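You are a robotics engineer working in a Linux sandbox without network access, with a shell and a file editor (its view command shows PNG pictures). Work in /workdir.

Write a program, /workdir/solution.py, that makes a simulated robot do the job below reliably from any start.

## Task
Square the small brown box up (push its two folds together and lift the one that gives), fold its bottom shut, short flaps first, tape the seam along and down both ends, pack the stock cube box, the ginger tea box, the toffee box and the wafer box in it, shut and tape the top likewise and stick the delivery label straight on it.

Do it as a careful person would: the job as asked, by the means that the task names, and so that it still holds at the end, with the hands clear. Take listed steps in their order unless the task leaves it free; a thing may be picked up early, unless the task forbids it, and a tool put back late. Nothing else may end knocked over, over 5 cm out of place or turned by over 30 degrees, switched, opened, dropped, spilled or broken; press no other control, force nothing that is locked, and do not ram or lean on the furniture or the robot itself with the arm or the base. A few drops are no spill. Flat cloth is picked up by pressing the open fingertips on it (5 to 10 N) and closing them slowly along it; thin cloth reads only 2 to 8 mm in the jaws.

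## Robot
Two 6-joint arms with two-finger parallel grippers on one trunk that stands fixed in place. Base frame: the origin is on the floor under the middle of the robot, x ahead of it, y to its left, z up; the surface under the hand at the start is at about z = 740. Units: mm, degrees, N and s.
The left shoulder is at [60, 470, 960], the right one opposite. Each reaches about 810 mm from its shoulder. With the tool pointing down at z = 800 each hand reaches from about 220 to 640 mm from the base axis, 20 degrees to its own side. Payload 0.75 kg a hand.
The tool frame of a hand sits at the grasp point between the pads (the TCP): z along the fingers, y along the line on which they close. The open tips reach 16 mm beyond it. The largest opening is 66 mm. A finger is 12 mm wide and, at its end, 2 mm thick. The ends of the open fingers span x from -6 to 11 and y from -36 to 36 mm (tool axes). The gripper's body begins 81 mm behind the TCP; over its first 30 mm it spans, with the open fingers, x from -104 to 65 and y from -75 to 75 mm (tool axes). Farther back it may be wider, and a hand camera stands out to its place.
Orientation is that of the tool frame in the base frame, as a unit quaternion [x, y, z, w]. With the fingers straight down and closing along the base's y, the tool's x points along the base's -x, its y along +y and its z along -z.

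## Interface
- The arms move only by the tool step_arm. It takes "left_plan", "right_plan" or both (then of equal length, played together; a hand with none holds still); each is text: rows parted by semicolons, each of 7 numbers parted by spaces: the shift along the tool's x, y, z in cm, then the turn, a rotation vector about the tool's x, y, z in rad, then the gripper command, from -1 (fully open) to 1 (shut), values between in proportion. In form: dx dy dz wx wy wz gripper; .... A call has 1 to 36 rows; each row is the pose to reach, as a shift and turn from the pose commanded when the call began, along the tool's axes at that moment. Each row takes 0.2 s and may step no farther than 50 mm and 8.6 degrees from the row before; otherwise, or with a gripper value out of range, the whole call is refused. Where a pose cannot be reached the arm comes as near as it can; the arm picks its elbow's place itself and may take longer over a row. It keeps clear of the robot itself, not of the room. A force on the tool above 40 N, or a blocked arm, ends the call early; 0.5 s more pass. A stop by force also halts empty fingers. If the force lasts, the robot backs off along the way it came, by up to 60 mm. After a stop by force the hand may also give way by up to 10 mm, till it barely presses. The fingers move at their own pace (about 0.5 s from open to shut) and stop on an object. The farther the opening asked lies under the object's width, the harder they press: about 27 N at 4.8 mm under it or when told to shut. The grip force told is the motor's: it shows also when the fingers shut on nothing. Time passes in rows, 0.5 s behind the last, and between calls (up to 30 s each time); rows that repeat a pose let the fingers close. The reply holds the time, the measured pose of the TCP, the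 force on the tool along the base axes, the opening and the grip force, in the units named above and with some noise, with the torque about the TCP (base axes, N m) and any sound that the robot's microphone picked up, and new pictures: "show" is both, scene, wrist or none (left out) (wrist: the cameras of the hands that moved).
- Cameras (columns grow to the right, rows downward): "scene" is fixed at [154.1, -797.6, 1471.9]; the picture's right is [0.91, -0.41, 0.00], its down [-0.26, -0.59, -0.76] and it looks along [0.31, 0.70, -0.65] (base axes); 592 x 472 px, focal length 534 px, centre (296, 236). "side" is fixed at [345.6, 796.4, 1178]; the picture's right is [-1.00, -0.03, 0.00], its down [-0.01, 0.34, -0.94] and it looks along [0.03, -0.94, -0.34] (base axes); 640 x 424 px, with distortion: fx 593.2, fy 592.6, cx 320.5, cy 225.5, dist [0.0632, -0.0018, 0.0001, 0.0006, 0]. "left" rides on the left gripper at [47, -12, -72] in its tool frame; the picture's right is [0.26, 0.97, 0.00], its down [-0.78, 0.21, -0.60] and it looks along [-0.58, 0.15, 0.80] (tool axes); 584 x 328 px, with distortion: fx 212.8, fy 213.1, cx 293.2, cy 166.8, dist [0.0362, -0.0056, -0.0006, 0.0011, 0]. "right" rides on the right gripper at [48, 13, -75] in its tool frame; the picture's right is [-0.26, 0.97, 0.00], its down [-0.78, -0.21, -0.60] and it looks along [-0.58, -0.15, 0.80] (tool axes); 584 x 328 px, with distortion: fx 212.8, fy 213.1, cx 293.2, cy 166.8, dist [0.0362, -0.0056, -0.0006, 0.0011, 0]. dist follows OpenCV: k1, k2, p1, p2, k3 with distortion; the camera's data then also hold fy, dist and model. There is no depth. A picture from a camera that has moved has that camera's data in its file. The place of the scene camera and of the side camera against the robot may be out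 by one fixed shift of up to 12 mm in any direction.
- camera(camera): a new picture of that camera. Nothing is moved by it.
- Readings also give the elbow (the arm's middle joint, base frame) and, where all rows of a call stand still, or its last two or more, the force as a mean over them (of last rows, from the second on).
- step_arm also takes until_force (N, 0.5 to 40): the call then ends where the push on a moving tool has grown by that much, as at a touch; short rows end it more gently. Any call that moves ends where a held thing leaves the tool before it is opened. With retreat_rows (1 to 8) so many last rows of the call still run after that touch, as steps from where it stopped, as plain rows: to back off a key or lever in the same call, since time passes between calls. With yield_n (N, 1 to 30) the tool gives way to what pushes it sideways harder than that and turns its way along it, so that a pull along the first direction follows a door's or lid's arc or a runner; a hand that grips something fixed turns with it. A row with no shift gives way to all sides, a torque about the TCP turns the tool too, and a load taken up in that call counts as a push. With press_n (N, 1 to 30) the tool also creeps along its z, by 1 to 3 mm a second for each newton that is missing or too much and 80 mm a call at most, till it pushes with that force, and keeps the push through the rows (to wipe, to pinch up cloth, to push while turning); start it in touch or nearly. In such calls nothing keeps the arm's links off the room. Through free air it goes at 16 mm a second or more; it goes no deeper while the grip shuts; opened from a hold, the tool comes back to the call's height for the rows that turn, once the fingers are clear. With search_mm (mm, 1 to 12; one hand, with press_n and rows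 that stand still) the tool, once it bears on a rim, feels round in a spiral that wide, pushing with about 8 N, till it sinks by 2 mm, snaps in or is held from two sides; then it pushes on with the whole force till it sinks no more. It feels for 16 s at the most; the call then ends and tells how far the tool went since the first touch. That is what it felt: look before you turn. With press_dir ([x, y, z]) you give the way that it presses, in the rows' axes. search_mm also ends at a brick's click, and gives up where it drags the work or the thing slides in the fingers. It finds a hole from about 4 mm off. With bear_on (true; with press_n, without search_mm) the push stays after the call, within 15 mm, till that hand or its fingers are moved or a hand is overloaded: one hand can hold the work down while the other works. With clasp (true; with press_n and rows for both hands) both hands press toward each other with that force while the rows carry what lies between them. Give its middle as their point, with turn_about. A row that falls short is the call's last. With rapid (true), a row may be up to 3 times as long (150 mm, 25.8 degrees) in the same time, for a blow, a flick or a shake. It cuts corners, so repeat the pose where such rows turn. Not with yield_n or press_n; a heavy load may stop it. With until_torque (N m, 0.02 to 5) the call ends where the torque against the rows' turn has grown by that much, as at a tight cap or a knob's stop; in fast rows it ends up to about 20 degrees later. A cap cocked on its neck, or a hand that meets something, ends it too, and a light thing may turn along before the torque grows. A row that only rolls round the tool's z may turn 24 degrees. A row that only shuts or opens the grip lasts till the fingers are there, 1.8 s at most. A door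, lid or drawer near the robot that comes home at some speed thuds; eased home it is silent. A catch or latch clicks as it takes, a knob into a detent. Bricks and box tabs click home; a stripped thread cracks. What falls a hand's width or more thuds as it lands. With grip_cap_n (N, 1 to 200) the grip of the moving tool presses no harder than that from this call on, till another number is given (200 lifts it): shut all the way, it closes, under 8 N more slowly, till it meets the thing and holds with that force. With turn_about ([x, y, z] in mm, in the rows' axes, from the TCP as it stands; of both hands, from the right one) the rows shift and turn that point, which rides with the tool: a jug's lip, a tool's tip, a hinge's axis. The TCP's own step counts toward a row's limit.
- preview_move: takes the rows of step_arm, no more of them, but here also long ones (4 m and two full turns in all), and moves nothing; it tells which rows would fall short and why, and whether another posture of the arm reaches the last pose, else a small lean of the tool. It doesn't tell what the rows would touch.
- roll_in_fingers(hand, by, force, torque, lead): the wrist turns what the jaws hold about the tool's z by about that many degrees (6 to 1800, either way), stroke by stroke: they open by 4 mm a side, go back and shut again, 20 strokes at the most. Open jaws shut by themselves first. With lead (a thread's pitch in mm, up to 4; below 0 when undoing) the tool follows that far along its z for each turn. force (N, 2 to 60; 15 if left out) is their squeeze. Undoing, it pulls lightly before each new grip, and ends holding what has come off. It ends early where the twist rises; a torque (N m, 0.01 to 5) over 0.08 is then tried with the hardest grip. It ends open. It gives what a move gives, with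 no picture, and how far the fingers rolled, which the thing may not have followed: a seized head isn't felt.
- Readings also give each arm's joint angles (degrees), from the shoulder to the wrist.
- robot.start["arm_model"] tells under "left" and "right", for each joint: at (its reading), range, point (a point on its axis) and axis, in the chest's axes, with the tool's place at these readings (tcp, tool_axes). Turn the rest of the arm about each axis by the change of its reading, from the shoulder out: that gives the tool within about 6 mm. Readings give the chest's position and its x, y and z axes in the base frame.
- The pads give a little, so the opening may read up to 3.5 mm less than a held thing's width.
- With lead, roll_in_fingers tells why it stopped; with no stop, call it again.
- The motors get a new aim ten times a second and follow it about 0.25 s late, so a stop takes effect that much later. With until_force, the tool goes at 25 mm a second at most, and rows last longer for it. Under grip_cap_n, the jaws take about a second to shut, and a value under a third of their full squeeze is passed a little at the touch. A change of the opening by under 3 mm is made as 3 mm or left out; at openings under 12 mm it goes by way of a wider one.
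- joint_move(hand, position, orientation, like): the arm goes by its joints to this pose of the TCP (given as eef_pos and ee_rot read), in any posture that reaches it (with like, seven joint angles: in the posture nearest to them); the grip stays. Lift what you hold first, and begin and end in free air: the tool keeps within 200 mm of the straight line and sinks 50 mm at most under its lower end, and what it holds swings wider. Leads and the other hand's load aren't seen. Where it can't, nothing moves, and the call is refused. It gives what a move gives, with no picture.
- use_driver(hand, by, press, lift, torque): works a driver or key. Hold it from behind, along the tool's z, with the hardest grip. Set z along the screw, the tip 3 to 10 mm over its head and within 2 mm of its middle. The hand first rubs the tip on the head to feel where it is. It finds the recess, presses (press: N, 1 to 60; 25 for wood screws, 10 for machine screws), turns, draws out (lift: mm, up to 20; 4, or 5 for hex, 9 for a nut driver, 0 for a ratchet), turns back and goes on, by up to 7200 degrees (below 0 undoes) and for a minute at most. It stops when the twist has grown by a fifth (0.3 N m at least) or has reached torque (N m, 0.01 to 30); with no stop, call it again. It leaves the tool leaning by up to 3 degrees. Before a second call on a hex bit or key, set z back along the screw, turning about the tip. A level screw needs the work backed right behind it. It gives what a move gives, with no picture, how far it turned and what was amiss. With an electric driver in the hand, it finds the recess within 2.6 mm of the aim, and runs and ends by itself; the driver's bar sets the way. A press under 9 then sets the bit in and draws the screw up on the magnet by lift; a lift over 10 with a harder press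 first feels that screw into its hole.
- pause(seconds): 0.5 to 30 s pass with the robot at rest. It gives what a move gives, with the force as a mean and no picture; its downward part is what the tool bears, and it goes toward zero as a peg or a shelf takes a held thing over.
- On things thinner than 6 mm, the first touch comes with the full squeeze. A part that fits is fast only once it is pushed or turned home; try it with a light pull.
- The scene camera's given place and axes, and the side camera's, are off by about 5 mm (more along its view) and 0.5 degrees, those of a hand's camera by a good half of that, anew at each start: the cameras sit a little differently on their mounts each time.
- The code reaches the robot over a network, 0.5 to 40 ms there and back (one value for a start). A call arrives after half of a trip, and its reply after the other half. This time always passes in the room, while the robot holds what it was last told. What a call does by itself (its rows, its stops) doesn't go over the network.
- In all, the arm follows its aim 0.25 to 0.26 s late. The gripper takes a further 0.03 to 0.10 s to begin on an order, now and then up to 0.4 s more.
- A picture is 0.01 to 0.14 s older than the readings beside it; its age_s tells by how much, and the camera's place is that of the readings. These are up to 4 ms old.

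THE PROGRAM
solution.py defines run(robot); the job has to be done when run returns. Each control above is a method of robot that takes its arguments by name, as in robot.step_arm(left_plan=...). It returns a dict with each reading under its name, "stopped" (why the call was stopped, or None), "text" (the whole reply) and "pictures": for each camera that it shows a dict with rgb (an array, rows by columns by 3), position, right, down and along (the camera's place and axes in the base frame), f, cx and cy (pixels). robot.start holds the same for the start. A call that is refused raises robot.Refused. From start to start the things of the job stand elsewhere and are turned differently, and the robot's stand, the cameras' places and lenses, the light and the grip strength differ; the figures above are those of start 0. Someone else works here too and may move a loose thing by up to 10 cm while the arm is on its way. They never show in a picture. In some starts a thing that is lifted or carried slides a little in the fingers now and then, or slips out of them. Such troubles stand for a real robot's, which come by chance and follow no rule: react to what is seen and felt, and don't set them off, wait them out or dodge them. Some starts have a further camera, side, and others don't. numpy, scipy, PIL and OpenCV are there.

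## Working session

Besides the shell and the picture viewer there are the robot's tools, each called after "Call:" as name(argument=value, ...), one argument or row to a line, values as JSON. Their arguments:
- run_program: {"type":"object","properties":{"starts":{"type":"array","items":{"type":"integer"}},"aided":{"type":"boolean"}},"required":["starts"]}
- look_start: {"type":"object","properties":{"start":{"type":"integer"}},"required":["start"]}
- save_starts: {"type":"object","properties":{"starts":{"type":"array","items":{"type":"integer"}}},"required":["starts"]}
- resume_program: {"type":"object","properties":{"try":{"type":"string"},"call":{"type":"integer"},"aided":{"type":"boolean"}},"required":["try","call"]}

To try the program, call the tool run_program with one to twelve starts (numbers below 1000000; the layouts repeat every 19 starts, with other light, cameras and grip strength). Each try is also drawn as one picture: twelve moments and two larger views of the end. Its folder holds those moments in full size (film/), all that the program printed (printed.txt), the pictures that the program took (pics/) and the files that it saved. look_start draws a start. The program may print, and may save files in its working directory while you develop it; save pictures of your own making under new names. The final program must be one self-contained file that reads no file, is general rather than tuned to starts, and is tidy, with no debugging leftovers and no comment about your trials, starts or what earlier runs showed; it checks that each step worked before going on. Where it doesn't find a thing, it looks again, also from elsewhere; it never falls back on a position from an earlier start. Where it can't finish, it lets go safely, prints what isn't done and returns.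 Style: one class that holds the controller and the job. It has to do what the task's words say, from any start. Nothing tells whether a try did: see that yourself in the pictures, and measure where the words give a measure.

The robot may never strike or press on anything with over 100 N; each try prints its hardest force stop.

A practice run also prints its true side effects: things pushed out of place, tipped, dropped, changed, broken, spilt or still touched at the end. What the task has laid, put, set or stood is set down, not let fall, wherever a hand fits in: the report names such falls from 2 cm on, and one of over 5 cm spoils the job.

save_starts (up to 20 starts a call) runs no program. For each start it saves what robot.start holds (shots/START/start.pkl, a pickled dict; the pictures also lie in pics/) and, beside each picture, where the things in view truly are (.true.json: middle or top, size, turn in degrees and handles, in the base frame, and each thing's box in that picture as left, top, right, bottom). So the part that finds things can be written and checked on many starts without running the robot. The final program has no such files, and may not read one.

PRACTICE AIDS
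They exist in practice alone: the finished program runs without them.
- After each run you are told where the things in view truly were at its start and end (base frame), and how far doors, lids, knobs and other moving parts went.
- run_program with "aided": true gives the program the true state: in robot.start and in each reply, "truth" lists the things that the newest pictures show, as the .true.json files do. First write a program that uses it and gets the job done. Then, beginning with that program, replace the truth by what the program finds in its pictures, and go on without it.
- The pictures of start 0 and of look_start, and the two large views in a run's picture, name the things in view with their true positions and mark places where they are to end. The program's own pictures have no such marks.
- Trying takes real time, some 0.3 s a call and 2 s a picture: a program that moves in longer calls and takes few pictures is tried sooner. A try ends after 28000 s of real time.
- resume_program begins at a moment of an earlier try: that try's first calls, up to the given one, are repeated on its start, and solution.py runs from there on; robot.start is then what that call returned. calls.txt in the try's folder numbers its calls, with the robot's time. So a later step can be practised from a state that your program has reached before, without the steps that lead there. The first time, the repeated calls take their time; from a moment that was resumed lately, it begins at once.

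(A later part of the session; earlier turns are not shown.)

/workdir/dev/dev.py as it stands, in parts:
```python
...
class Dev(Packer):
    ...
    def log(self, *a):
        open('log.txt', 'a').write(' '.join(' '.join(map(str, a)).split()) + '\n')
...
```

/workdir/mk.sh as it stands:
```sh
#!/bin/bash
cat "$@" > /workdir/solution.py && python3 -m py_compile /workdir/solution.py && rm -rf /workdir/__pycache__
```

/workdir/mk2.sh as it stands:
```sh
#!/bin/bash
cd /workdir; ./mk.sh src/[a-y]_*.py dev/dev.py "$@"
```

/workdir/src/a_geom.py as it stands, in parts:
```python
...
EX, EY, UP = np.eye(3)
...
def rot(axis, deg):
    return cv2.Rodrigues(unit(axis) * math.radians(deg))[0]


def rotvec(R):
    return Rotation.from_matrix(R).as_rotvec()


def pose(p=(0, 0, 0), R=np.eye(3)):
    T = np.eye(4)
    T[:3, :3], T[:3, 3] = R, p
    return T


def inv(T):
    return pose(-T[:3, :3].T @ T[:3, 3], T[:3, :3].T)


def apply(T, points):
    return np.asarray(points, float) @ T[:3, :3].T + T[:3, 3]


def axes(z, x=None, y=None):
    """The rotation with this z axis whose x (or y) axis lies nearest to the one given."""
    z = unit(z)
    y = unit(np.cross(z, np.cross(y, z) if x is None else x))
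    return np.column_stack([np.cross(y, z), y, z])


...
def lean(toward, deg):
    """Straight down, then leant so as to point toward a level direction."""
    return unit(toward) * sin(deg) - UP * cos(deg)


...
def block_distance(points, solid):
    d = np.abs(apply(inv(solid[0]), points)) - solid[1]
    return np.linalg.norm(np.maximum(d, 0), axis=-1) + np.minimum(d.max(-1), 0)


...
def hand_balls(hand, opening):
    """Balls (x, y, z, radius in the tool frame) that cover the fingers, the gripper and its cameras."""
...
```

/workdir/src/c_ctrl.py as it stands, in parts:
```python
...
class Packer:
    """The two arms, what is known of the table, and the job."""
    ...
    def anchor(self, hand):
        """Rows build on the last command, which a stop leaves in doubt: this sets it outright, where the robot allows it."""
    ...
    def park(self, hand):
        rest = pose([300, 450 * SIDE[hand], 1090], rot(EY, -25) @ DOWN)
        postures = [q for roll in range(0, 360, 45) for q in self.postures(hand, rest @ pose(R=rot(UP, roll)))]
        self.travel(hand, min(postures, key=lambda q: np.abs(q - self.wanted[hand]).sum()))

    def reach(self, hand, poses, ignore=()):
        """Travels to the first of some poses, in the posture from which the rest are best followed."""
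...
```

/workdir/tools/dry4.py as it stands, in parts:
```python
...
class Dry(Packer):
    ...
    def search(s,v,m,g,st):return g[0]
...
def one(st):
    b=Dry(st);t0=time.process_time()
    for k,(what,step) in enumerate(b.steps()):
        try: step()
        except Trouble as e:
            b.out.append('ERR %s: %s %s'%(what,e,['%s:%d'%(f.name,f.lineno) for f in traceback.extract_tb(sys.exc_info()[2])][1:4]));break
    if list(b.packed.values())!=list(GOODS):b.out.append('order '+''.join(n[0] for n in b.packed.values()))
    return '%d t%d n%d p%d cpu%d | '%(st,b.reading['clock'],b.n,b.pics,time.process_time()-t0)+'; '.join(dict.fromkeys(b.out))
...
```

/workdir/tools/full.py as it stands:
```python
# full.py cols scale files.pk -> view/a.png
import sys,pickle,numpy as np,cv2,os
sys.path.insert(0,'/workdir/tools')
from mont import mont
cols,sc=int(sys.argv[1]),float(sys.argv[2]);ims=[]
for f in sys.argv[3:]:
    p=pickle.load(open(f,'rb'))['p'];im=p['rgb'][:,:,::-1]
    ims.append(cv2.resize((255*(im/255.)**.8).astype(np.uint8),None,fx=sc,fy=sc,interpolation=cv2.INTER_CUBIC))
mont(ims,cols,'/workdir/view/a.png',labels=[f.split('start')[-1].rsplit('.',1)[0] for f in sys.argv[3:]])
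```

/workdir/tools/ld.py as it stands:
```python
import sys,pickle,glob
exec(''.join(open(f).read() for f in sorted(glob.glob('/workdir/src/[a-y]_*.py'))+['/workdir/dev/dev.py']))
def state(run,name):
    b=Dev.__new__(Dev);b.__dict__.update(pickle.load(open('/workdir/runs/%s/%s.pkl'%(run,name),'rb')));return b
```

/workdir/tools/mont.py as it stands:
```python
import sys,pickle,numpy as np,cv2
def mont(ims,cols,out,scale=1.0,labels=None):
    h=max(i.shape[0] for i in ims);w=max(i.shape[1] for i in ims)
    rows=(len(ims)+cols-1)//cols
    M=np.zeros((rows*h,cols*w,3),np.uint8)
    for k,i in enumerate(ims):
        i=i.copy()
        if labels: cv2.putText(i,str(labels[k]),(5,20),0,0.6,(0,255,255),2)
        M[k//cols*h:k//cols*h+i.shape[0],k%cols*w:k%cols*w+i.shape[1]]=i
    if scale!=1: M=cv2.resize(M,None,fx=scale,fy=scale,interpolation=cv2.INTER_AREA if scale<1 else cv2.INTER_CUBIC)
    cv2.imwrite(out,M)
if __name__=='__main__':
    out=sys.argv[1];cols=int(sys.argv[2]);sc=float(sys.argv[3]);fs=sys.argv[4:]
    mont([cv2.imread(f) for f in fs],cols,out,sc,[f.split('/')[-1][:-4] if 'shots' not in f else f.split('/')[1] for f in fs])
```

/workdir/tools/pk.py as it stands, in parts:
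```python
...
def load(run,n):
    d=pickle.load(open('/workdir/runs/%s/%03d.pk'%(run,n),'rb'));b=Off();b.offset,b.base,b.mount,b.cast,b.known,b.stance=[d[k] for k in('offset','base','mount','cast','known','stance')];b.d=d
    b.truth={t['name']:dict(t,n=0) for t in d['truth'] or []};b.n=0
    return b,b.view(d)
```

```bash
cd /workdir && grep -h "robot's body" runs/*/log.txt | wc -l; for f in $(grep -l "robot's body" runs/0[6-7]*/log.txt); do echo $f; grep -B1 "robot's body" $f | grep -v "^--" | cut -c1-170 | head -4; done; grep "SAW tape gun" runs/075_start30/log.txt | head -8; grep "take:1287" runs/075_start30/log.txt | cut -c1-120; cat src/b_things.py
```

```text
7
runs/075_start30/log.txt
208 seal/tape/take_gun/take/move:1287 t=599 | R [303 -516 772] e[-0 0 6] F[2 -1 2] w43.9 |
> 208 right hand out of reach, approached as far as the arm can: row 6 (row 6: the arm would meet the robot's body; short by 6.0 mm and 0.0 degrees)
230 seal/tape/take_gun/take/move:1287 t=638 | R [302 -516 774] e[-1 1 8] F[1 -1 2] w43.9 |
> 230 right hand out of reach, approached as far as the arm can: row 6 (row 6: the arm would meet the robot's body; short by 10.0 mm and 0.0 degrees)
SAW tape gun [348 -498 2] error [2 -2 -1]
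SAW tape gun [347 -496 2] error [1 0 -1]
SAW tape gun [344 -500 3] error [-0 -3 1]
SAW tape gun [345 -498 2] error [1 -1 -0]
SAW tape gun [344 -498 2] error [0 -1 0]
SAW tape gun [345 -497 2] error [1 -0 -0]
SAW tape gun [343 -498 2] error [-1 -1 0]
SAW tape gun [346 -497 2] error [2 -0 -0]
TROUBLE 210 shut and tape its bottom Trouble('an arm could not follow') ['seal:1792', 'tape:1742', 'take_gun:1703', 'tak
TROUBLE 232 shut and tape its bottom Trouble('an arm could not follow') ['seal:1792', 'tape:1742', 'take_gun:1703', 'tak
TROUBLE 518 shut and tape the top Trouble('an arm could not follow') ['seal:1792', 'tape:1742', 'take_gun:1703', 'take:1
TROUBLE 540 shut and tape the top Trouble('an arm could not follow') ['seal:1792', 'tape:1742', 'take_gun:1703', 'take:1
TROUBLE 562 shut and tape the top Trouble('an arm could not follow') ['seal:1792', 'tape:1742', 'take_gun:1703', 'take:1
TROUBLE 584 shut and tape the top Trouble('an arm could not follow') ['seal:1792', 'tape:1742', 'take_gun:1703', 'take:1
TROUBLE 606 shut and tape the top Trouble('an arm could not follow') ['seal:1792', 'tape:1742', 'take_gun:1703', 'take:1

# ------------------------------------------------------------------ the things
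# A thing is known by a vector x that begins with its place on the table and its heading.
# Its model is a dict from looks (see evidence) to convex shapes, each given by its corners.

CARD = 'card tape/yellow green red blue'
GOODS = {'stock cube box': ('yellow', (75, 48, 30)), 'ginger tea box': ('green', (80, 52, 40)),
         'toffee box': ('red', (78, 50, 32)), 'wafer box': ('blue', (80, 54, 38))}
GOODS_LOAD = np.array([0, 0, 0, .8])
FACES = ([0, 1, 2], [0, 2, 1], [1, 2, 0])
GUN_HEIGHT, FEEDER_HEIGHT = 769, 815.3
ROLLER = np.array([141, -49, 0.])


def flat_model(x):
    """The flat carton about its middle: x from its left fold to its right one, y toward its top flaps."""
    sheets = [(-184, 7, -35, 12, 124), (-33, 12.5, 183, 12.5, 128), (-184, 1, 34, 1, 128), (36, 1, 184, 4, 124)]
    shapes = [apply(lying(x), [(u, s * half, z) for u, z in ((left, low), (right, high)) for s in (1, -1)])
              for left, low, right, high, half in sheets]
    return {CARD: shapes + [corners(block(lying(x), [-183, -123, 4], [183, 123, 7]))]}


def flat_solids(x):
    return [block(lying(x), [-185, -128, 0], [185, 128, 13])]


def goods_solids(name, x):
    """One of the goods; x[3] tells on which face it lies."""
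    half = np.array(GOODS[name][1])[FACES[round(x[3])]] / 2
    return [(lying(x, TABLE + half[2]), half)]


def goods_look(name):
    others = [colour for colour, _ in GOODS.values() if colour != GOODS[name][0]]
    return GOODS[name][0] + '/white ' + ' '.join(others)


def gun_arc(radius, z, angles=range(0, 360, 15)):
    return [(36 + radius * cos(a), 10 + radius * sin(a), z) for a in angles]


def gun_model(G):
    """The tape gun: x from its handle to its roller, z along the axis of the roll."""
    handle = [(x, -18 + s * y, t * z) for x in (-152.5, -23) for y, z in ((11, 11), (7, 16)) for s in (1, -1) for t in (1, -1)]
    return {'tape red/card white': [apply(G, gun_arc(54.3, -24) + gun_arc(54.3, 24))],
            'red/white': [apply(G, gun_arc(37.5, 25)), apply(G, handle)]}


# The edges of roll, core, plate and neck that show to the camera of a hand that holds the gun.
GUN_EDGES = np.vstack([gun_arc(54.3, 24, range(110, 260, 3)), gun_arc(37.9, 24, range(110, 260, 3)),
                       gun_arc(54.3, -24, range(182, 226, 2)), np.linspace([-30, -35.8, -25.6], [8, -35.8, -25.6], 16),
                       np.linspace([-38, 22.2, -25.6], [-24, 22.2, -25.6], 8),
                       np.linspace([-23.3, -28, -25.6], [-23.3, -8, -25.6], 16)])


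def gun_load(grip):
    """Balls that cover the gun, and where its weight acts, in the frame of a tool that holds it."""
    balls = np.array([(35, 11, 0, 58), (95, -25, 0, 36), (135, -42, 0, 32), (-70, -18, 0, 22), (-105, -18, 0, 22),
                      (-138, -18, 0, 22)], float)
    return np.column_stack([apply(inv(grip), balls[:, :3]), balls[:, 3]]), np.r_[inv(grip)[:3, 3], 4.5]


def gun_solids(x):
    G = lying(x, GUN_HEIGHT)
    roll = [block(G @ pose([36, 10, 0], rot(UP, a)), [-50, -27, -29], [50, 27, 29]) for a in (0, 60, 120)]
    return roll + [block(G, [-154, -30, -29], [-20, -6, 16]), block(G, [80, -62, -29], [154, 10, 27])]


def label_solid(L):
    return block(L, [-57, -38, 0], [57, 38, 0])


def feeder_solids(x):
    return [block(lying(x, FEEDER_HEIGHT), [-33, -60, -75], [85, 60, -1]), label_solid(lying(x, FEEDER_HEIGHT))]


def leaflet_solids(x, depth=150):
    return [block(lying(x) @ pose(R=rot(EY, 25)), [0, -212, 0], [depth, 212, 300])]


def thing(solids, look, height, distance, slant, model=None, extras=()):
    """How to see a thing: at what height to aim, from how far, how slanted, and the spread of its further numbers."""
    return dict(solids=solids, look=look, height=height, distance=distance, slant=slant, spread=[40, 40, 20, *extras],
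                model=model or (lambda x: {look: [corners(solid) for solid in solids(x)]}))


THINGS = {
    'flat': thing(flat_solids, CARD, 750, (330, 450), (0, 35), flat_model),
    'tube': thing(partial(box_solids, 'tube'), CARD, 820, (340, 480), (25, 55), extras=[20, 2, 2, 2, 2]),
    'inverted': thing(partial(box_solids, 'inverted'), CARD, 870, (380, 480), (45, 65), extras=[4, 3, 3, 3, 3]),
    'upright': thing(partial(box_solids, 'upright'), CARD, 820, (340, 460), (40, 60), extras=[1, 3, 3, 3, 3]),
    'tape gun': thing(gun_solids, 'tape/', 780, (200, 290), (0, 30), lambda x: gun_model(lying(x, GUN_HEIGHT))),
    'feeder': thing(feeder_solids, 'white/', FEEDER_HEIGHT, (180, 280), (0, 40),
                    lambda x: {'white/': [corners(feeder_solids(x)[1])]}),
    'label': thing(lambda x: [label_solid(lying(x, BOX_HEIGHT['upright'] + TOP + 1))], 'white/', 846, (190, 290), (0, 45)),
    'leaflet': thing(leaflet_solids, 'white/', 800, (400, 500), (20, 60),
                     lambda x: {'white/card tape grey': [corners(leaflet_solids(x, 0)[0])]}),
    **{name: thing(partial(goods_solids, name), goods_look(name), 765, (190, 290), (0, 30), extras=[.01])
       for name in GOODS}}
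STANCES = ('flat', 'tube', 'inverted', 'upright')
```

```bash
cd /workdir && cat > exp/e45.py <<'EOF'

def run(robot):
    b = Packer(robot); out = []
    b.park('left')
    b.reach('right', [pose([420, -500, 900], axes(lean(EX, 5), y=-EY))])
    b.anchor('right')
    for slant in (-10, 0, 7, 15, 30):
        for yaw in (0, 40):
            for y in (-640, -580, -520, -470, -420, -360, -300, -200):
                for z in (765, 820):
                    R = rot(UP, yaw) @ axes(lean(EX, slant), y=-EY)
                    rows = []
                    for T in (pose([420, y, z], R), pose([120, y, z], R)):
                        s = inv(b.command['right']) @ T
                        rows.append(' '.join('%.5f' % v for v in [*s[:3, 3] / 10, *rotvec(s[:3, :3]), -1]))
                    try: text = robot.preview_move(right_plan=';'.join(rows))['text']
                    except robot.Refused as e: text = 'REFUSED ' + str(e)
                    out.append((slant, yaw, y, z, text))
    pickle.dump(out, open('guard.pkl', 'wb'))
EOF
./mk2.sh exp/e45.py; cat /tmp/dry5.txt | tail -25
```

```text
0 t114 n48 p9 cpu7 | bench [355 -130 -34]; drag 130 [-28 28]->[466 -245 -54]; tof->[463 40]; order 
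1 t78 n29 p6 cpu3 | bench [355 -130 -34]; order 
2 t142 n62 p11 cpu5 | bench [355 -130 -34]; drag -130 [0 100]->[368 -175 -107]; gin->[265 80]; l sto[-12, 9, 1]; sto->[400 160]; order 
3 t75 n30 p6 cpu5 | bench [355 -130 -34]; fill [355 -220 0]; order 
4 t70 n29 p6 cpu6 | bench [345 -130 -37]; fill [370 -205 0]; order 
```

Call:
run_program(
  starts=[30],
)

```text
start 30: the program crashed; ended at 3 s after 1 calls; force stops 0; side effects: none; picture: runs/076_start30/film.png
truly, at the start (base frame, mm): small brown box middle [399.0, -94.0, 742.0], turned -107.0 degrees; stock cube box middle [231.0, 85.0, 755.0], turned 1.0 degrees; small brown box inside top [356.0, -81.0, 818.0], turned -107.0 degrees; ginger tea box middle [359.0, 99.0, 760.0], turned 164.0 degrees; toffee box middle [330.0, 294.0, 756.0], turned -62.0 degrees; wafer box middle [295.0, 193.0, 759.0], turned -5.0 degrees; delivery label middle [482.0, 155.0, 815.0], turned -61.0 degrees; label feeder middle [505.0, 167.0, 777.0], turned -61.0 degrees; small brown box front bottom flap middle [314.0, -68.0, 742.0], turned to 0.0 degrees (shut 90.0, open 0.0); small brown box left bottom flap middle [328.0, -36.0, 748.0], turned to 0.0 degrees (shut 90.0, open 0.0); small brown box back bottom flap middle [270.0, -211.0, 751.0], turned to 0.0 degrees (shut 90.0, open 0.0); small brown box left wall middle [409.0, -61.0, 748.0], turned to 2.0 degrees (shut 90.0, open 0.0); small brown box back wall middle [355.0, -237.0, 751.0], turned to 178.0 degrees (shut 90.0, open 0.0); small brown box right bottom flap middle [263.0, -246.0, 744.0], turned to -0.0 degrees (shut 90.0, open 0.0); small brown box right wall middle [344.0, -271.0, 744.0], turned to 2.0 degrees (shut 90.0, open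 0.0); small brown box front top flap middle [484.0, -121.0, 742.0], turned to 0.0 degrees (shut 90.0, open 0.0)
truly, at the end (base frame, mm): small brown box middle [399.0, -94.0, 742.0], turned -107.0 degrees; stock cube box middle [231.0, 85.0, 755.0], turned 1.0 degrees; small brown box inside top [356.0, -81.0, 818.0], turned -107.0 degrees; ginger tea box middle [359.0, 99.0, 760.0], turned 164.0 degrees; toffee box middle [330.0, 294.0, 756.0], turned -62.0 degrees; wafer box middle [295.0, 193.0, 759.0], turned -5.0 degrees; delivery label middle [482.0, 155.0, 815.0], turned -61.0 degrees; small brown box front bottom flap middle [314.0, -68.0, 742.0], turned to 0.0 degrees (shut 90.0, open 0.0); small brown box left bottom flap middle [328.0, -36.0, 748.0], turned to 0.0 degrees (shut 90.0, open 0.0); small brown box back bottom flap middle [270.0, -211.0, 751.0], turned to 0.0 degrees (shut 90.0, open 0.0); small brown box left wall middle [409.0, -61.0, 748.0], turned to 2.0 degrees (shut 90.0, open 0.0); small brown box back wall middle [355.0, -237.0, 751.0], turned to 178.0 degrees (shut 90.0, open 0.0); small brown box right bottom flap middle [263.0, -246.0, 744.0], turned to -0.0 degrees (shut 90.0, open 0.0); small brown box right wall middle [344.0, -271.0, 744.0], turned to 2.0 degrees (shut 90.0, open 0.0); small brown box front top flap middle [484.0, -121.0, 742.0], turned to 0.0 degrees (shut 90.0, open 0.0); small brown box left top flap middle [491.0, -86.0, 748.0], turned to 0.0 degrees (shut 90.0, open 0.0)
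truly, parts that move: small brown box front bottom flap turns from 90 (shut) to 0 (open) degrees: 0 at the start, 0 to 0 on the way, 0 at the end; small brown box left bottom flap turns from 90 (shut) to 0 (open) degrees: 0 at the start, 0 to 0 on the way, 0 at the end; small brown box back bottom flap turns from 90 (shut) to 0 (open) degrees: 0 at the start, 0 to 0 on the way, 0 at the end; small brown box left wall turns from 90 (shut) to 0 (open) degrees: 2 at the start, 2 to 2 on the way, 2 at the end; small brown box back wall turns from 90 (shut) to 0 (open) degrees: 178 at the start, 178 to 178 on the way, 178 at the end; small brown box right bottom flap turns from 90 (shut) to 0 (open) degrees: -0 at the start, -0 to -0 on the way, -0 at the end; small brown box right wall turns from 90 (shut) to 0 (open) degrees: 2 at the start, 2 to 2 on the way, 2 at the end; small brown box front top flap turns from 90 (shut) to 0 (open) degrees: 0 at the start, 0 to 0 on the way, 0 at the end
Traceback (most recent call last):
  File "solution.py", line 2032, in run
    b.reach('right', [pose([420, -500, 900], axes(lean(EX, 5), y=-EY))])
    ~~~~~~~^^^^^^^^^^^^^^^^^^^^^^^^^^^^^^^^^^^^^^^^^^^^^^^^^^^^^^^^^^^^^
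  File "solution.py", line 989, in reach
    raise Trouble('the %s hand cannot get at its work' % hand)
<run_path>.Trouble: the right hand cannot get at its work
```

```bash
cd /workdir && sed -i "s/    b.reach('right', .*/    b.park('right')/" exp/e45.py && sed -i "s/for yaw in (0, 40)/for yaw in (10, 40)/" exp/e45.py && ./mk2.sh exp/e45.py; python3 - <<'EOF'
import pickle,numpy as np
L=pickle.load(open('/workdir/tools/layouts.pkl','rb'))
for k in range(19):
    l=L[k]; print(k, np.round(l['tape gun']) if 'tape gun' in l else list(l)[:8])
EOF
```

```text
0 [ 491. -566.   17.]
1 [ 440. -515.   27.]
2 [ 401. -591.    5.]
3 [ 400. -500.    5.]
4 [ 417. -492.    0.]
5 [ 365. -542.    0.]
6 [ 394. -576.   27.]
7 [ 509. -475.   21.]
8 [ 433. -515.   -1.]
9 [ 566. -408.   18.]
10 [ 423. -497.    3.]
11 [ 346. -496.    3.]
12 [ 403. -520.    9.]
13 [ 417. -690.   20.]
14 [ 414. -486.   10.]
15 [ 414. -553.   21.]
16 [ 575. -647.   26.]
17 [ 491. -488.   26.]
18 [ 457. -564.   31.]
```

Call:
run_program(
  starts=[30],
  aided=true,
)

```text
start 30: the program ran to its end; ended at 7 s after 163 calls; force stops 0; side effects: none; picture: runs/077_start30/film.png
truly, at the start (base frame, mm): small brown box middle [399.0, -94.0, 742.0], turned -107.0 degrees; stock cube box middle [231.0, 85.0, 755.0], turned 1.0 degrees; small brown box inside top [356.0, -81.0, 818.0], turned -107.0 degrees; ginger tea box middle [359.0, 99.0, 760.0], turned 164.0 degrees; toffee box middle [330.0, 294.0, 756.0], turned -62.0 degrees; wafer box middle [295.0, 193.0, 759.0], turned -5.0 degrees; delivery label middle [482.0, 155.0, 815.0], turned -61.0 degrees; label feeder middle [505.0, 167.0, 777.0], turned -61.0 degrees; small brown box front bottom flap middle [314.0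, -68.0, 742.0], turned to 0.0 degrees (shut 90.0, open 0.0); small brown box left bottom flap middle [328.0, -36.0, 748.0], turned to 0.0 degrees (shut 90.0, open 0.0); small brown box back bottom flap middle [270.0, -211.0, 751.0], turned to 0.0 degrees (shut 90.0, open 0.0); small brown box left wall middle [409.0, -61.0, 748.0], turned to 2.0 degrees (shut 90.0, open 0.0); small brown box back wall middle [355.0, -237.0, 751.0], turned to 178.0 degrees (shut 90.0, open 0.0); small brown box right bottom flap middle [263.0, -246.0, 744.0], turned to -0.0 degrees (shut 90.0, open 0.0); small brown box right wall middle [344.0, -271.0, 744.0], turned to 2.0 degrees (shut 90.0, open 0.0); small brown box front top flap middle [484.0, -121.0, 742.0], turned to 0.0 degrees (shut 90.0, open 0.0)
truly, at the end (base frame, mm): small brown box middle [399.0, -94.0, 742.0], turned -107.0 degrees; stock cube box middle [231.0, 85.0, 755.0], turned 1.0 degrees; small brown box inside top [356.0, -81.0, 818.0], turned -107.0 degrees; ginger tea box middle [359.0, 99.0, 760.0], turned 164.0 degrees; toffee box middle [330.0, 294.0, 756.0], turned -62.0 degrees; wafer box middle [295.0, 193.0, 759.0], turned -5.0 degrees; delivery label middle [482.0, 155.0, 815.0], turned -61.0 degrees; red tape gun middle [346.0, -496.0, 769.0], turned 3.0 degrees; small brown box right wall middle [344.0, -271.0, 744.0], turned to 2.0 degrees (shut 90.0, open 0.0); small brown box right top flap middle [425.0, -296.0, 744.0], turned to -0.0 degrees (shut 90.0, open 0.0); small brown box right bottom flap middle [263.0, -246.0, 744.0], turned to -0.0 degrees (shut 90.0, open 0.0); small brown box back wall middle [355.0, -237.0, 751.0], turned to 178.0 degrees (shut 90.0, open 0.0); small brown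 box back top flap middle [440.0, -264.0, 751.0], turned to 0.0 degrees (shut 90.0, open 0.0); small brown box back bottom flap middle [270.0, -211.0, 751.0], turned to 0.0 degrees (shut 90.0, open 0.0)
truly, parts that move: small brown box front bottom flap turns from 90 (shut) to 0 (open) degrees: 0 at the start, 0 to 0 on the way, 0 at the end; small brown box left bottom flap turns from 90 (shut) to 0 (open) degrees: 0 at the start, 0 to 0 on the way, 0 at the end; small brown box back bottom flap turns from 90 (shut) to 0 (open) degrees: 0 at the start, 0 to 0 on the way, 0 at the end; small brown box left wall turns from 90 (shut) to 0 (open) degrees: 2 at the start, 2 to 2 on the way, 2 at the end; small brown box back wall turns from 90 (shut) to 0 (open) degrees: 178 at the start, 178 to 178 on the way, 178 at the end; small brown box right bottom flap turns from 90 (shut) to 0 (open) degrees: -0 at the start, -0 to -0 on the way, -0 at the end; small brown box right wall turns from 90 (shut) to 0 (open) degrees: 2 at the start, 2 to 2 on the way, 2 at the end; small brown box front top flap turns from 90 (shut) to 0 (open) degrees: 0 at the start, 0 to 0 on the way, 0 at the end
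```

```bash
cd /workdir && python3 - <<'EOF'
import pickle,re
out=pickle.load(open('runs/077_start30/guard.pkl','rb'))
print(out[70][4][:700])
from collections import defaultdict
T=defaultdict(list)
for s,yaw,y,z,t in out:
    m=re.search(r'row 2: ([^;]*); short by ([\d.]+) mm and ([\d.]+)',t)
    T[s,yaw,z].append('%s%3.0f'%('B' if 'body' in m[1] else '-',120+float(m[2])) if m else '   .')
for k,v in T.items(): print(k,' '.join(v))
EOF
cat /tmp/dry5.txt
```

```text
right hand would fall short: row 2 (row 2: the arm would meet the robot's body; short by 177.0 mm and 0.0 degrees; no clear posture reaches the last pose from here)
(-10, 10, 765) B205 B207 B253 B253    .    .    .    .
(-10, 10, 820) B196 B197 B197 B211    .    .    .    .
(-10, 40, 765) B223 B228 B228 B243 B239 B228 -284    .
(-10, 40, 820) B199 B214 B219 B216 B214 B213 -291    .
(0, 10, 765) B215 B215 B275 B279 -388    .    .    .
(0, 10, 820) B199 B201 B238 B244    .    .    .    .
(0, 40, 765) B225 B235 B235 B258 B263 B258 -270 -421
(0, 40, 820) B199 B216 B227 B224 B223 B216 -281 -421
(7, 10, 765) B222 B221 B291 B297 B303    .    .    .
(7, 10, 820) B202 B207 B263 B267 -388    .    .    .
(7, 40, 765) B225 B240 B244 B267 B278 B275 -257 -408
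(7, 40, 820) B199 B219 B232 B241 B250 B243 -271 -409
(15, 10, 765) B226 B304 B304 B309 B308    .    .    .
(15, 10, 820) B205 B213 B285 B293 -335    .    .    .
(15, 40, 765) B225 B250 B285 B285 B290 B288 B287 -384
(15, 40, 820) B199 B222 B237 B259 B273 B268 -260 -396
(30, 10, 765) B256 B334 B334 B334    .    .    .    .
(30, 10, 820) B215 B239 B319 B327 -384    .    .    .
(30, 40, 765) B225 B271 B310 B311 B311 B311 B311 -405
(30, 40, 820) B198 B231 B260 B275 B303 B302 B276 -372
0 t114 n48 p9 cpu7 | bench [355 -130 -34]; drag 130 [-28 28]->[466 -245 -54]; tof->[463 40]; order 
1 t78 n29 p6 cpu3 | bench [355 -130 -34]; order 
2 t142 n62 p11 cpu5 | bench [355 -130 -34]; drag -130 [0 100]->[368 -175 -107]; gin->[265 80]; l sto[-12, 9, 1]; sto->[400 160]; order 
3 t75 n30 p6 cpu5 | bench [355 -130 -34]; fill [355 -220 0]; order 
4 t70 n29 p6 cpu6 | bench [345 -130 -37]; fill [370 -205 0]; order 
5 t104 n42 p8 cpu6 | bench [355 -130 -34]; fill [355 -220 0]; sto->[490 240]; order 
6 t144 n60 p11 cpu8 | bench [355 -130 -37]; drag 130 [100 0]->[374 -252 -92]; sto->[445 160]; tof->[490 280]; order 
7 t96 n42 p8 cpu3 | bench [355 -130 -34]; sto->[355 120]; order 
8 t129 n56 p10 cpu4 | bench [355 -130 -34]; l tof[0, 9, 1]; tof->[490 280]; sto->[400 120]; order 
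9 t99 n42 p8 cpu2 | bench [355 -130 -34]; sto->[288 80]; order 
10 t72 n29 p6 cpu3 | bench [355 -130 -34]; fill [370 -220 0]; order 
11 t123 n50 p9 cpu21 | bench [355 -130 -34]; fill [355 -160 0]; drag 130 [49 -49]->[391 -209 -91]; gin->[490 320]; order 
12 t100 n43 p8 cpu3 | bench [355 -130 -34]; fill [370 -220 0]; sto->[265 80]; order 
13 t140 n62 p11 cpu7 | bench [355 -130 -34]; drag -130 [-71 71]->[347 -242 -95]; tof->[490 0]; sto->[400 120]; order 
14 t81 n31 p6 cpu8 | bench [355 -130 -34]; fill [355 -205 0]; order 
15 t138 n60 p11 cpu5 | bench [355 -130 -34]; fill [370 -220 0]; drag -130 [70 0]->[338 -267 -85]; sto->[265 80]; tof->[490 120]; order 
16 t102 n42 p8 cpu28 | bench [385 -130 -34]; fill [400 -235 6]; waf->[383 200]; order 
17 t149 n62 p11 cpu6 | bench [355 -130 -34]; drag -130 [-71 71]->[373 -147 -111]; tof->[310 240]; sto->[490 280]; order 
18 t99 n43 p8 cpu2 | bench [355 -130 -34]; sto->[283 80]; order 
```

```bash
cd /workdir && python3 - <<'EOF'
import glob,re,numpy as np,pickle,os
seen=set()
for d in sorted(glob.glob('runs/0[4-7]*')):
    pks=sorted(glob.glob(d+'/*.pk'))
    if not pks or not os.path.exists(d+'/log.txt'): continue
    first={}; ev=[]
    for l in open(d+'/log.txt'):
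        m=re.match(r'(\d+) (\S+)',l)
        if not m: continue
        for n,x,y,z,yaw in re.findall(r'\| (stock|ginge|toffe|wafer|red t|small|label|deliv) \[(-?\d+) (-?\d+) (-?\d+)\] y(-?\d+)',l):
            p=np.array([x,y,z],float)
            if n not in first and re.search('travel|camera',m[2]) and 'put' not in m[2]:
                ev.append((m[1],m[2][-32:],n,x,y,z,yaw))
            elif n in first and np.linalg.norm(p-first[n])>30 and abs(p[2]-first[n][2])<2 and p[2]<775 and re.search('travel|camera',m[2]) and n!='small':
                ev.append((m[1],m[2][-32:],n,x,y,z,'from',*first[n].astype(int)))
            first[n]=p
    if ev: print(d[5:],'; '.join(' '.join(map(str,e)) for e in ev[:3]))
EOF
cat runs/075_start27/printed.txt | head -20; ls runs/075_start27 | grep -v pk | head -20
```

```text
046_start1 79 camera small 405 -58 866 179
063_start13 190 let_go/park/travel:941 ginge 273 95 760 52
069_start17 148 square/together/reach/travel:989 wafer 485 199 759 153
073_start25 215 together/reach/travel:992 label 518 49 777 -72
075_start7 477 label/reach/travel:992 stock 312 -96 762 from 337 -65 762; 477 label/reach/travel:992 ginge 349 -229 767 from 384 -194 767; 477 label/reach/travel:992 toffe 265 -164 763 from 296 -136 763
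Could not shut and tape its bottom: the tape has gaps.
Could not shut and tape its bottom: the tape has gaps.
Could not pack the second of the goods: a move was stopped in row 9 (left hand): the held thing left the tool; the commanded pose is now the measured one.
Could not shut and tape the top: the right arm has no free way.
Could not let go: the right arm has no free way.
Could not shut and tape the top: the left hand cannot get at its work.
Could not shut and tape the top: the left hand cannot get at its work.
Could not shut and tape the top: the left hand cannot get at its work.
Could not shut and tape the top: the left hand cannot get at its work.
Not done: shut and tape the top, stick the label on, clear the hands.
calls.txt
film
film.png
log.txt
pics
printed.txt
solution.py
```

```bash
cd /workdir && python3 - <<'EOF'
import pickle,re
exec(open('tools/dry4.py').read().split("def one(")[0])
b=Dry(11)
out=pickle.load(open('runs/077_start30/guard.pkl','rb'))
rows=[]
for s,yaw,y,z,t in out:
    m=re.search(r'row 2: ([^;]*); short by ([\d.]+) mm and ([\d.]+)',t)
    if m and 'body' in m[1] and y in (-520,-420,-640):
        T=pose([120+float(m[2]),y,z],rot(UP,yaw)@axes(lean(EX,s),y=-EY))
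        B=hand_balls('right',66); c=apply(T,B[:,:3])
        d=block_distance(c,b.solids['stand'][0])-B[:,3]; d2=block_distance(c,b.solids['shoulders'][1])-B[:,3]
        rows.append('%d,%d,%d,%d: %.0f@%s|%.0f'%(s,yaw,y,z,d.min(),c[d.argmin()][[0,2]].astype(int),d2.min()))
print('; '.join(rows))
import glob
s=pickle.load(open(glob.glob('shots/*/start.pkl')[0],'rb'))
print([j['range'] for j in s['arm_model']['right']['joints']] if 'joints' in s['arm_model']['right'] else s['arm_model']['right'].keys())
EOF
cat tools/dry4.py
```

```text
-10,10,-640,765: 3@[190 799]|44; -10,10,-640,820: 1@[184 835]|36; -10,10,-520,765: 34@[191 897]|21; -10,10,-520,820: 2@[185 835]|-35; -10,40,-640,765: 1@[191 821]|40; -10,40,-640,820: -9@[170 835]|22; -10,40,-520,765: 6@[196 821]|10; -10,40,-520,820: 6@[190 835]|1; -10,40,-420,765: 17@[207 821]|21; -10,40,-420,820: 1@[185 835]|-4; 0,10,-640,765: 5@[195 820]|40; 0,10,-640,820: 1@[185 835]|26; 0,10,-520,765: 22@[191 885]|21; 0,10,-520,820: 34@[217 853]|-16; 0,40,-640,765: -4@[185 820]|39; 0,40,-640,820: -10@[167 835]|23; 0,40,-520,765: 6@[195 820]|3; 0,40,-520,820: 10@[188 853]|-4; 0,40,-420,765: 24@[197 885]|28; 0,40,-420,820: 8@[184 853]|-12; 7,10,-640,765: 5@[189 854]|37; 7,10,-640,820: 2@[186 834]|21; 7,10,-520,765: 12@[193 873]|24; 7,10,-520,820: 53@[238 851]|-4; 7,10,-420,765: 19@[205 873]|36; 7,40,-640,765: -9@[180 818]|40; 7,40,-640,820: -11@[166 834]|23; 7,40,-520,765: 4@[189 854]|7; 7,40,-520,820: 10@[190 851]|-1; 7,40,-420,765: 17@[202 873]|32; 7,40,-420,820: 25@[208 851]|4; 15,10,-640,765: -7@[114 858]|31; 15,10,-640,820: 1@[176 848]|16; 15,10,-520,765: -1@[192 858]|23; 15,10,-520,820: 48@[173 913]|4; 15,10,-420,765: 1@[196 858]|27; 15,40,-640,765: -16@[179 834]|39; 15,40,-640,820: -12@[165 832]|26; 15,40,-520,765: 3@[198 858]|37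; 15,40,-520,820: 10@[192 848]|4; 15,40,-420,765: 6@[203 858]|33; 15,40,-420,820: 43@[228 848]|16; 30,10,-640,765: -40@[124 826]|41; 30,10,-640,820: -4@[180 842]|15; 30,10,-520,765: -3@[202 826]|32; 30,10,-520,820: 17@[187 881]|17; 30,40,-640,765: -40@[122 826]|43; 30,40,-640,820: -16@[161 829]|39; 30,40,-520,765: 3@[207 826]|52; 30,40,-520,820: 15@[157 881]|15; 30,40,-420,765: 4@[208 826]|39; 30,40,-420,820: 22@[200 881]|31
dict_keys(['at', 'range', 'point', 'axis', 'slides', 'tcp', 'tool_axes'])
# dry4.py starts...: the whole job, kinematic only
import sys,os
os.environ['OMP_NUM_THREADS']=os.environ['OPENBLAS_NUM_THREADS']='1'
exec(open('/workdir/tools/ld.py').read())
LAY=pickle.load(open('/workdir/tools/layouts.pkl','rb'))
class Dry(Packer):
    def __init__(s,st):
        class R:
            class Refused(Exception):pass
            start=pickle.load(open('/workdir/shots/%d/start.pkl'%st,'rb'))
        Packer.__init__(s,R);s.st=st;s.out=[];s.n=0;s.pics=0
    def call(s,control,**a):
        r=dict(s.reading);r['text']='clock';r['stopped']=None;n=0;s.n+=1;s.heard='rip snap'
        for h in SIDE:
            r[h+'_joint angles']=np.insert(np.degrees(s.wanted[h]),2,0)
            if h+'_plan' in a:
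                f=sys._getframe(4);r[h+'_width']=s.opening[h] or (f.f_locals['width'] if f.f_code.co_name=='take' else r[h+'_width'] if h in s.holding else 2.4)
                A=np.array([[0]*7]+[[float(v) for v in x.split()] for x in a[h+'_plan'].split(';')]);n=len(A)
                Rr=Rotation.from_rotvec(A[:,3:6]);d=np.linalg.norm(np.diff(A[:,:3],axis=0),axis=1).max()*10;t=np.degrees((Rr[:-1].inv()*Rr[1:]).magnitude()).max()
                if d>50 or t>8.6: s.out.append('STEP %s %.0f %.1f %s'%(h,d,t,f.f_code.co_name))
        r['clock']+=.2*n+.3;s.reading=r;return r
    def play(s,paths,**o):
        for h,p in paths.items():
            if len(paths)==1:
                g=s.arm_gap(h,np.array(p)).min()
                if g<float(os.environ.get('G',-9)):s.out.append('ARMS %s %.0f'%(s.caller(),g))
            ig=('box','table','arm',sys._getframe(2).f_locals.get('name'),sys._getframe(3).f_locals.get('name'));c=s.clearance(h,np.array(p),ig,max(s.opening[h],s.reading[h+'_width']*(h in s.holding))).min()
            if c<0 and not s.caller().startswith('peel'):s.out.append('HIT %s %s %.0f'%(s.caller(),min((n for n in s.solids if n not in ig),key=lambda n:s.clearance(h,np.array(p),[m for m in s.solids if m!=n]+['table','arm']).min())[:6],c))
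        return Packer.play(s,paths,**o)
    def caller(s):
        f=sys._getframe(2)
        while f.f_code.co_name in('move','together','both','reach','travel','jaws','settle'):f=f.f_back
        return '%s:%d'%(f.f_code.co_name,f.f_lineno)
    def survey(s):
        for n,x in LAY[s.st].items(): s.note(n,x)
        s.table={9:(250,490),0:(245,435),16:(300,335),18:(245,400),2:(215,395),6:(222,390),13:(210,340),15:(210,400)}.get(s.st,(210,440))
    def picture(s,h):
        s.pics+=1;return dict(hand=h,joints=s.joints(h))
    def spot(s,v,name,*a,**k):return [s.known[name]]
    def fit(s,views,name,guesses):return s.known[name],True
    def taped(s,end):
        try:Packer.taped(s,end)
        except KeyError:return sys._getframe(1).f_code.co_name!='turn_over'
    def sliding(s,*a):
        if len(a)==3 and sys._getframe(2).f_code.co_name!='fold_in':s.out.append('slide-'+sys._getframe(2).f_code.co_name)
        return Packer.sliding(s,*a)
    def log(s,*a):pass
    def search(s,v,m,g,st):return g[0]
    def cover(s,*a):return 0
    def unmoved(s,*a):s.pics+=1;return True
    def see_gun(s):s.pics+=1
    def reach(s,hand,poses,ignore=(),*a):
        m,p=s.rate(hand,poses,ignore,*a)
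        if m<float(os.environ.get('M',5)):s.out.append('%s %s m%.0f'%(s.caller(),hand[0],m)+('(e%.0f c%.0f)'%(s.ease(p),s.clearance(hand,p,(*ignore,'arm'),*a).min()) if p is not None else ''))
        Packer.reach(s,hand,poses,ignore,*a)
    def shift_goods(s,name,*a):
        ok=Packer.shift_goods(s,name,*a);sys._getframe(1).f_code.co_name!='next_goods' and s.out.append('%s->%s'%(name[:3],ok and fmt(s.known[name][:2])));return ok
    def take(s,h,name,*a):
        o=Packer.take(s,h,name,*a)
        if (o[:2]!=[15,76] if name=='tape gun' else o[1] or abs(o[0])>24):s.out.append('%s %s%s'%(h[0],name[:3],o))
        return o
    def choose_places(s):
        p=Packer.choose_places(s)
        if np.abs(s.bench-BENCH).max():s.out.append('bench '+fmt(s.bench))
        if np.abs(s.filling-FILLING).max():s.out.append('fill '+fmt(s.filling))
    def choose_drag(s):
        a,p=Packer.choose_drag(s)
        if p.any():s.after=dragged(s.known['flat'],a,p);s.out.append('drag %d %s->%s'%(a,fmt(p[:2]),fmt(s.after)))
        return a,p
    def see(s,h,name,*a,**k):
        if name=='flat' and hasattr(s,'after'):s.note('flat',s.after)
        return Packer.see(s,h,name,*a,**k)
    def pressing(s,*a):return 10
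    def bear(s,h,f):s.move({h:shifted(s.aim(h),-10*UP)});return 10
    def travel(s,h,g):
        t=s.reading['clock'];c=time.process_time();Packer.travel(s,h,g)
        if s.load[h][:3].any() and os.environ.get('T'):s.out.append('gun %.0fs cpu%.1f'%(s.reading['clock']-t,time.process_time()-c))
if os.path.exists('/workdir/tools/dry_more.py'):exec(open('/workdir/tools/dry_more.py').read())
def one(st):
    b=Dry(st);t0=time.process_time()
    for k,(what,step) in enumerate(b.steps()):
        try: step()
        except Trouble as e:
            b.out.append('ERR %s: %s %s'%(what,e,['%s:%d'%(f.name,f.lineno) for f in traceback.extract_tb(sys.exc_info()[2])][1:4]));break
    if list(b.packed.values())!=list(GOODS):b.out.append('order '+''.join(n[0] for n in b.packed.values()))
    return '%d t%d n%d p%d cpu%d | '%(st,b.reading['clock'],b.n,b.pics,time.process_time()-t0)+'; '.join(dict.fromkeys(b.out))
if __name__=='__main__':
    import multiprocessing as mp
    with mp.Pool(os.cpu_count()) as P:
        for r in P.imap(one,[int(a) for a in sys.argv[1:]] or range(19)):print(r,flush=True)
```

```bash
cd /workdir && grep -h "HUE" runs/075_start27/log.txt runs/075_start30/log.txt | cut -c1-200; ./lt 075_start27 150 200 | cut -c1-150; echo; ./lt 075_start30 140 190 | cut -c1-150
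```

```text
HUE 1 [42 44 44 45 47 45] [-11 -18 -17 -16 -16 -17]
HUE 0 [-14 -32 -44 -46 -42 -28 -14 1 21 39 47] [6 16 24 30 26 15 7 -7 -28 -46 -53]
HUE 0 [5 18 32 46 55 57 55] [-5 -11 -10 -15 -24 -36 -34]
HUE 1 [48 44 49 43 43] [-15 -15 -22 -19 -14]
HUE 0 [10 2 -2 -2 0 7 16 25 35 45 52 55 60] [-8 -8 -4 -4 -7 -10 -11 -14 -22 -34 -41 -46 -46]
HUE 0 [4 -1 -4 -2 1 8 13 20 29 36 41 50 52 58 60 61 61] [-4 -2 -4 -5 -3 -6 -7 -9 -14 -18 -16 -22 -21 -18 -14 -20 -33]
HUE 1 [35 34 32 32 33 34] [-18 -16 -17 -16 -16 -21]
HUE 0 [62 59 58 54 49 46 41 37 36 36 35 36 42 47] [-20 -17 -20 -17 -17 -15 -15 -16 -15 -18 -19 -25 -37 -38]
HUE -1 [79 78 75 71 69 71] [-28 -27 -26 -27 -26 -26]
HUE 0 [-1 -9 0 0 -0 1 3] [-162 -140 -27 -28 -38 -41 -45]
HUE 1 [33 31 29 28 28 27] [-17 -10 -14 -14 -12 -14]
HUE 0 [56 51 45 38 31 23 14 8 3 2 3 8 15 24 32 41 51] [-19 -16 -14 -16 -12 -9 -7 -4 -0 -2 -3 -5 -12 -16 -18 -17 -26]
HUE 0 [-5 -14 -18 -17 -13 -5 3 13 24 34 44] [1 6 7 11 8 3 1 -5 -11 -12 -15]
HUE 1 [21 21 21 21 21 21] [-4 -9 -11 -10 -8 -9]
HUE 0 [-34 -25 -16 -6 7 22 33 43 51 58 58 58] [26 22 12 5 -2 -8 -16 -17 -16 -23 -33 -49]
HUE -1 [84 83 83 82 81 81] [-27 -28 -28 -28 -27 -26]
HUE 0 [3 0 -5 -37 -13 -10 -4 12 -11 -10 -6 -7 -7 -9 -7] [-82 -94 -127 -205 -189 -166 -146 -140 -158 -112 -16 -12 -18 -13 -18]
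169 e[-1 -1 -4] 151 t89 [135 -6 18] fk [134 -2 14] box [1 -2 0]
170 e[7 -12 -2] 149 t90 [127 -8 14] fk [126 -1 12] < r
171 e[5 -8 -3] 155 t89 [127 -6 48] fk [125 -1 48] < r
172 e[1 0 -5] 109 t88 [104 -4 76] fk [106 -1 75] < r
174 e[0 -1 12] 96 t90 [50 -2 66] fk [54 5 64] < rr
175 L e[2 -6 41] F[3 -3 21]
176 e[0 -1 13] 97 t90 [-99 0 66] fk [-95 6 64] < rrrr
177 e[1 0 -5] 48 t92 [-132 -4 51] fk [-126 0 55]
178 e[1 -1 -3] 7 t89 [-131 -4 48] fk [-129 0 54]
180 e[-12 2 -2] small [374 -46 866] y149 t90 9 t90 [-123 -3 36] fk [-121 2 45] box [4 -3 0] < r
181 e[-10 1 1] 10 t90 [-124 -4 6] fk [-121 2 16] < r
182 seal/tape/cut/<genexpr>e[-3 2 -1] w22.1 61 t90 [-130 -7 -1] fk [-120 0 2]
183 seal/tape/cut/<genexpr>e[-6 2 0] w22.1 < snap
184 e[1 1 -6] w22.1 60 t90 [-163 -8 38] fk [-152 0 43]
185 L e[1 0 -6] F[0 0 -1]

159 e[-3 -1 -6] 150 t89 [126 -2 24] fk [133 -3 12] box [-3 -2 0]
160 e[8 -14 -2] 148 t89 [122 -4 20] fk [128 -1 10] < r
161 e[1 -5 -6] 157 t89 [116 0 61] fk [121 -1 51] < r
162 e[0 2 -7] 108 t88 [93 -1 80] fk [104 -1 74]
164 e[-1 0 9] 96 t90 [38 1 66] fk [52 4 60] < rr
165 L e[3 -7 42] F[-2 2 20]
166 e[1 -1 9] 96 t90 [-106 -1 65] fk [-94 5 61] box [-4 -2 0] < rrrr
167 e[1 -1 -5] 49 t91 [-140 -7 50] fk [-127 -2 53]
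168 e[1 -1 -3] 9 t90 [-138 -6 45] fk [-129 0 54]
170 e[-13 3 -4] small [378 -43 866] y149 t90 9 t91 [-131 -4 36] fk [-122 2 45] box [-3 -3 0] < r
171 e[-10 2 -1] 10 t90 [-130 -5 7] fk [-121 1 14] < r
172 seal/tape/cut/<genexpr>e[-4 3 -4] 60 t90 [-137 -9 -3] fk [-120 0 0]
173 seal/tape/cut/<genexpr>e[-5 4 -2] w22.1 61 t89 [-138 -9 -2] fk [-119 1 1] < snap
174 e[1 1 -8] w22.1 60 t89 [-170 -10 38] fk [-152 0 41]
175 L e[1 1 -8] F[0 0 -2]
```

```bash
cd /workdir && grep -n "HUE\|taped" runs/075_start27/log.txt | head -14 | cut -c1-60; grep -n "HUE\|taped" runs/075_start30/log.txt | head -6 | cut -c1-60; python3 tools/full.py 2 1 runs/075_start27/{198,200,257}.pk runs/075_start30/188.pk; cat src/b_see.py | head -50
```

```text
207:195 seal/<genexpr>/taped/travel:1778 t=566 | R [546 -211
208:HUE 1 [42 44 44 45 47 45] [-11 -18 -17 -16 -16 -17]
209:197 seal/<genexpr>/taped/travel:1778 t=569 | R [403 -78 
210:HUE 0 [-14 -32 -44 -46 -42 -28 -14 1 21 39 47] [6 16 24 
211:199 seal/<genexpr>/taped/travel:1778 t=571 | R [390 -71 
212:HUE 0 [5 18 32 46 55 57 55] [-5 -11 -10 -15 -24 -36 -34]
274:252 seal/<genexpr>/taped/travel:1778 t=750 | R [507 -164
275:HUE 1 [48 44 49 43 43] [-15 -15 -22 -19 -14]
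276:254 seal/<genexpr>/taped/travel:1778 t=752 | R [406 -85 
277:HUE 0 [10 2 -2 -2 0 7 16 25 35 45 52 55 60] [-8 -8 -4 -4
278:256 seal/<genexpr>/taped/travel:1778 t=754 | R [405 -71 
279:HUE 0 [4 -1 -4 -2 1 8 13 20 29 36 41 50 52 58 60 61 61] 
345:312 seal/<genexpr>/taped/travel:1778 t=937 | R [532 -270
346:HUE 1 [35 34 32 32 33 34] [-18 -16 -17 -16 -16 -21]
196:185 seal/<genexpr>/taped/travel:1778 t=553 | R [543 -204
197:HUE 1 [33 31 29 28 28 27] [-17 -10 -14 -14 -12 -14]
198:187 seal/<genexpr>/taped/travel:1778 t=556 | R [434 -93 
199:HUE 0 [56 51 45 38 31 23 14 8 3 2 3 8 15 24 32 41 51] [-
200:189 seal/<genexpr>/taped/travel:1778 t=558 | R [403 -65 
201:HUE 0 [-5 -14 -18 -17 -13 -5 3 13 24 34 44] [1 6 7 11 8 

# ------------------------------------------------------------------ pictures

# Colours as log(R / G) and log(B / G). Dark and white are greys, told apart by their brightness.
COLOURS = ['table', 'grey', 'card', 'tape', 'yellow', 'green', 'red', 'blue', 'dark', 'white', 'hidden']
SWATCHES = np.array([(0, -.15, .08), (1, 0, -.04), (1, .02, -.12), (2, .18, -.32), (2, .26, -.45), (3, .38, -.8),
                     (3, .38, -.6), (4, .17, -1), (4, .1, -.62), (5, -.45, -.6), (5, -.25, -.32), (6, .9, -.2),
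                     (6, .45, -.1), (7, -.38, .38)], np.float32)


def chroma(rgb, blur=.8):
    logs = np.log(cv2.GaussianBlur(rgb, (0, 0), blur) + 12)
    return logs[..., ::2] - logs[..., 1:2]


def colour_cast(rgb):
    """A camera's cast, told by the card in one of its pictures."""
    away = chroma(rgb).reshape(-1, 2) - SWATCHES[3, 1:]
    return .7 * np.median(np.vstack([away[np.linalg.norm(away, axis=1) < .14], np.zeros((300, 2), np.float32)]), 0)


def classify(rgb, cast):
    """The colour of each pixel, as its place in COLOURS."""
    hues = chroma(rgb) - cast
    distances = ((hues[:, :, None] - SWATCHES[:, 1:]) ** 2).sum(-1)
    colours = SWATCHES[distances.argmin(-1), 0].astype(np.uint8)
    light = cv2.GaussianBlur(rgb[..., 1], (0, 0), .8)
    table = np.median(np.append(light[(colours == 0) & (light > 70)], [130] * 500))
    colours[(colours < 2) & (light < .5 * table)] = COLOURS.index('dark')
    colours[(colours < 2) & (np.abs(hues - SWATCHES[1, 1:]).sum(-1) < .18) & (light > min(1.3 * table, 220))] = COLOURS.index('white')
    return colours


def evidence(view, look):
    """For each pixel 1, 0 or -1: it has a colour named in look before the slash, after it, or another."""
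    if look not in view:
        own, doubtful = (np.isin(view['colours'], [COLOURS.index(name) for name in names.split()])
                         for names in (look + ' hidden').split('/'))
        own = cv2.morphologyEx(own.astype(np.uint8), cv2.MORPH_CLOSE, np.ones((11 if look.startswith('white') else 5,) * 2))
        if look != CARD:
            cv2.fillPoly(own, cv2.findContours(own, cv2.RETR_EXTERNAL, cv2.CHAIN_APPROX_SIMPLE)[0], 1)
        view[look] = np.where(own, 1, doubtful - 1).astype(np.float32)
    return view[look]


def project(view, camera, points):
    seen = (points - camera[:3, 3]) @ camera[:3, :3]
    return seen[:, :2] / np.maximum(seen[:, 2:], 15) * view['focus'] + view['centre']
```

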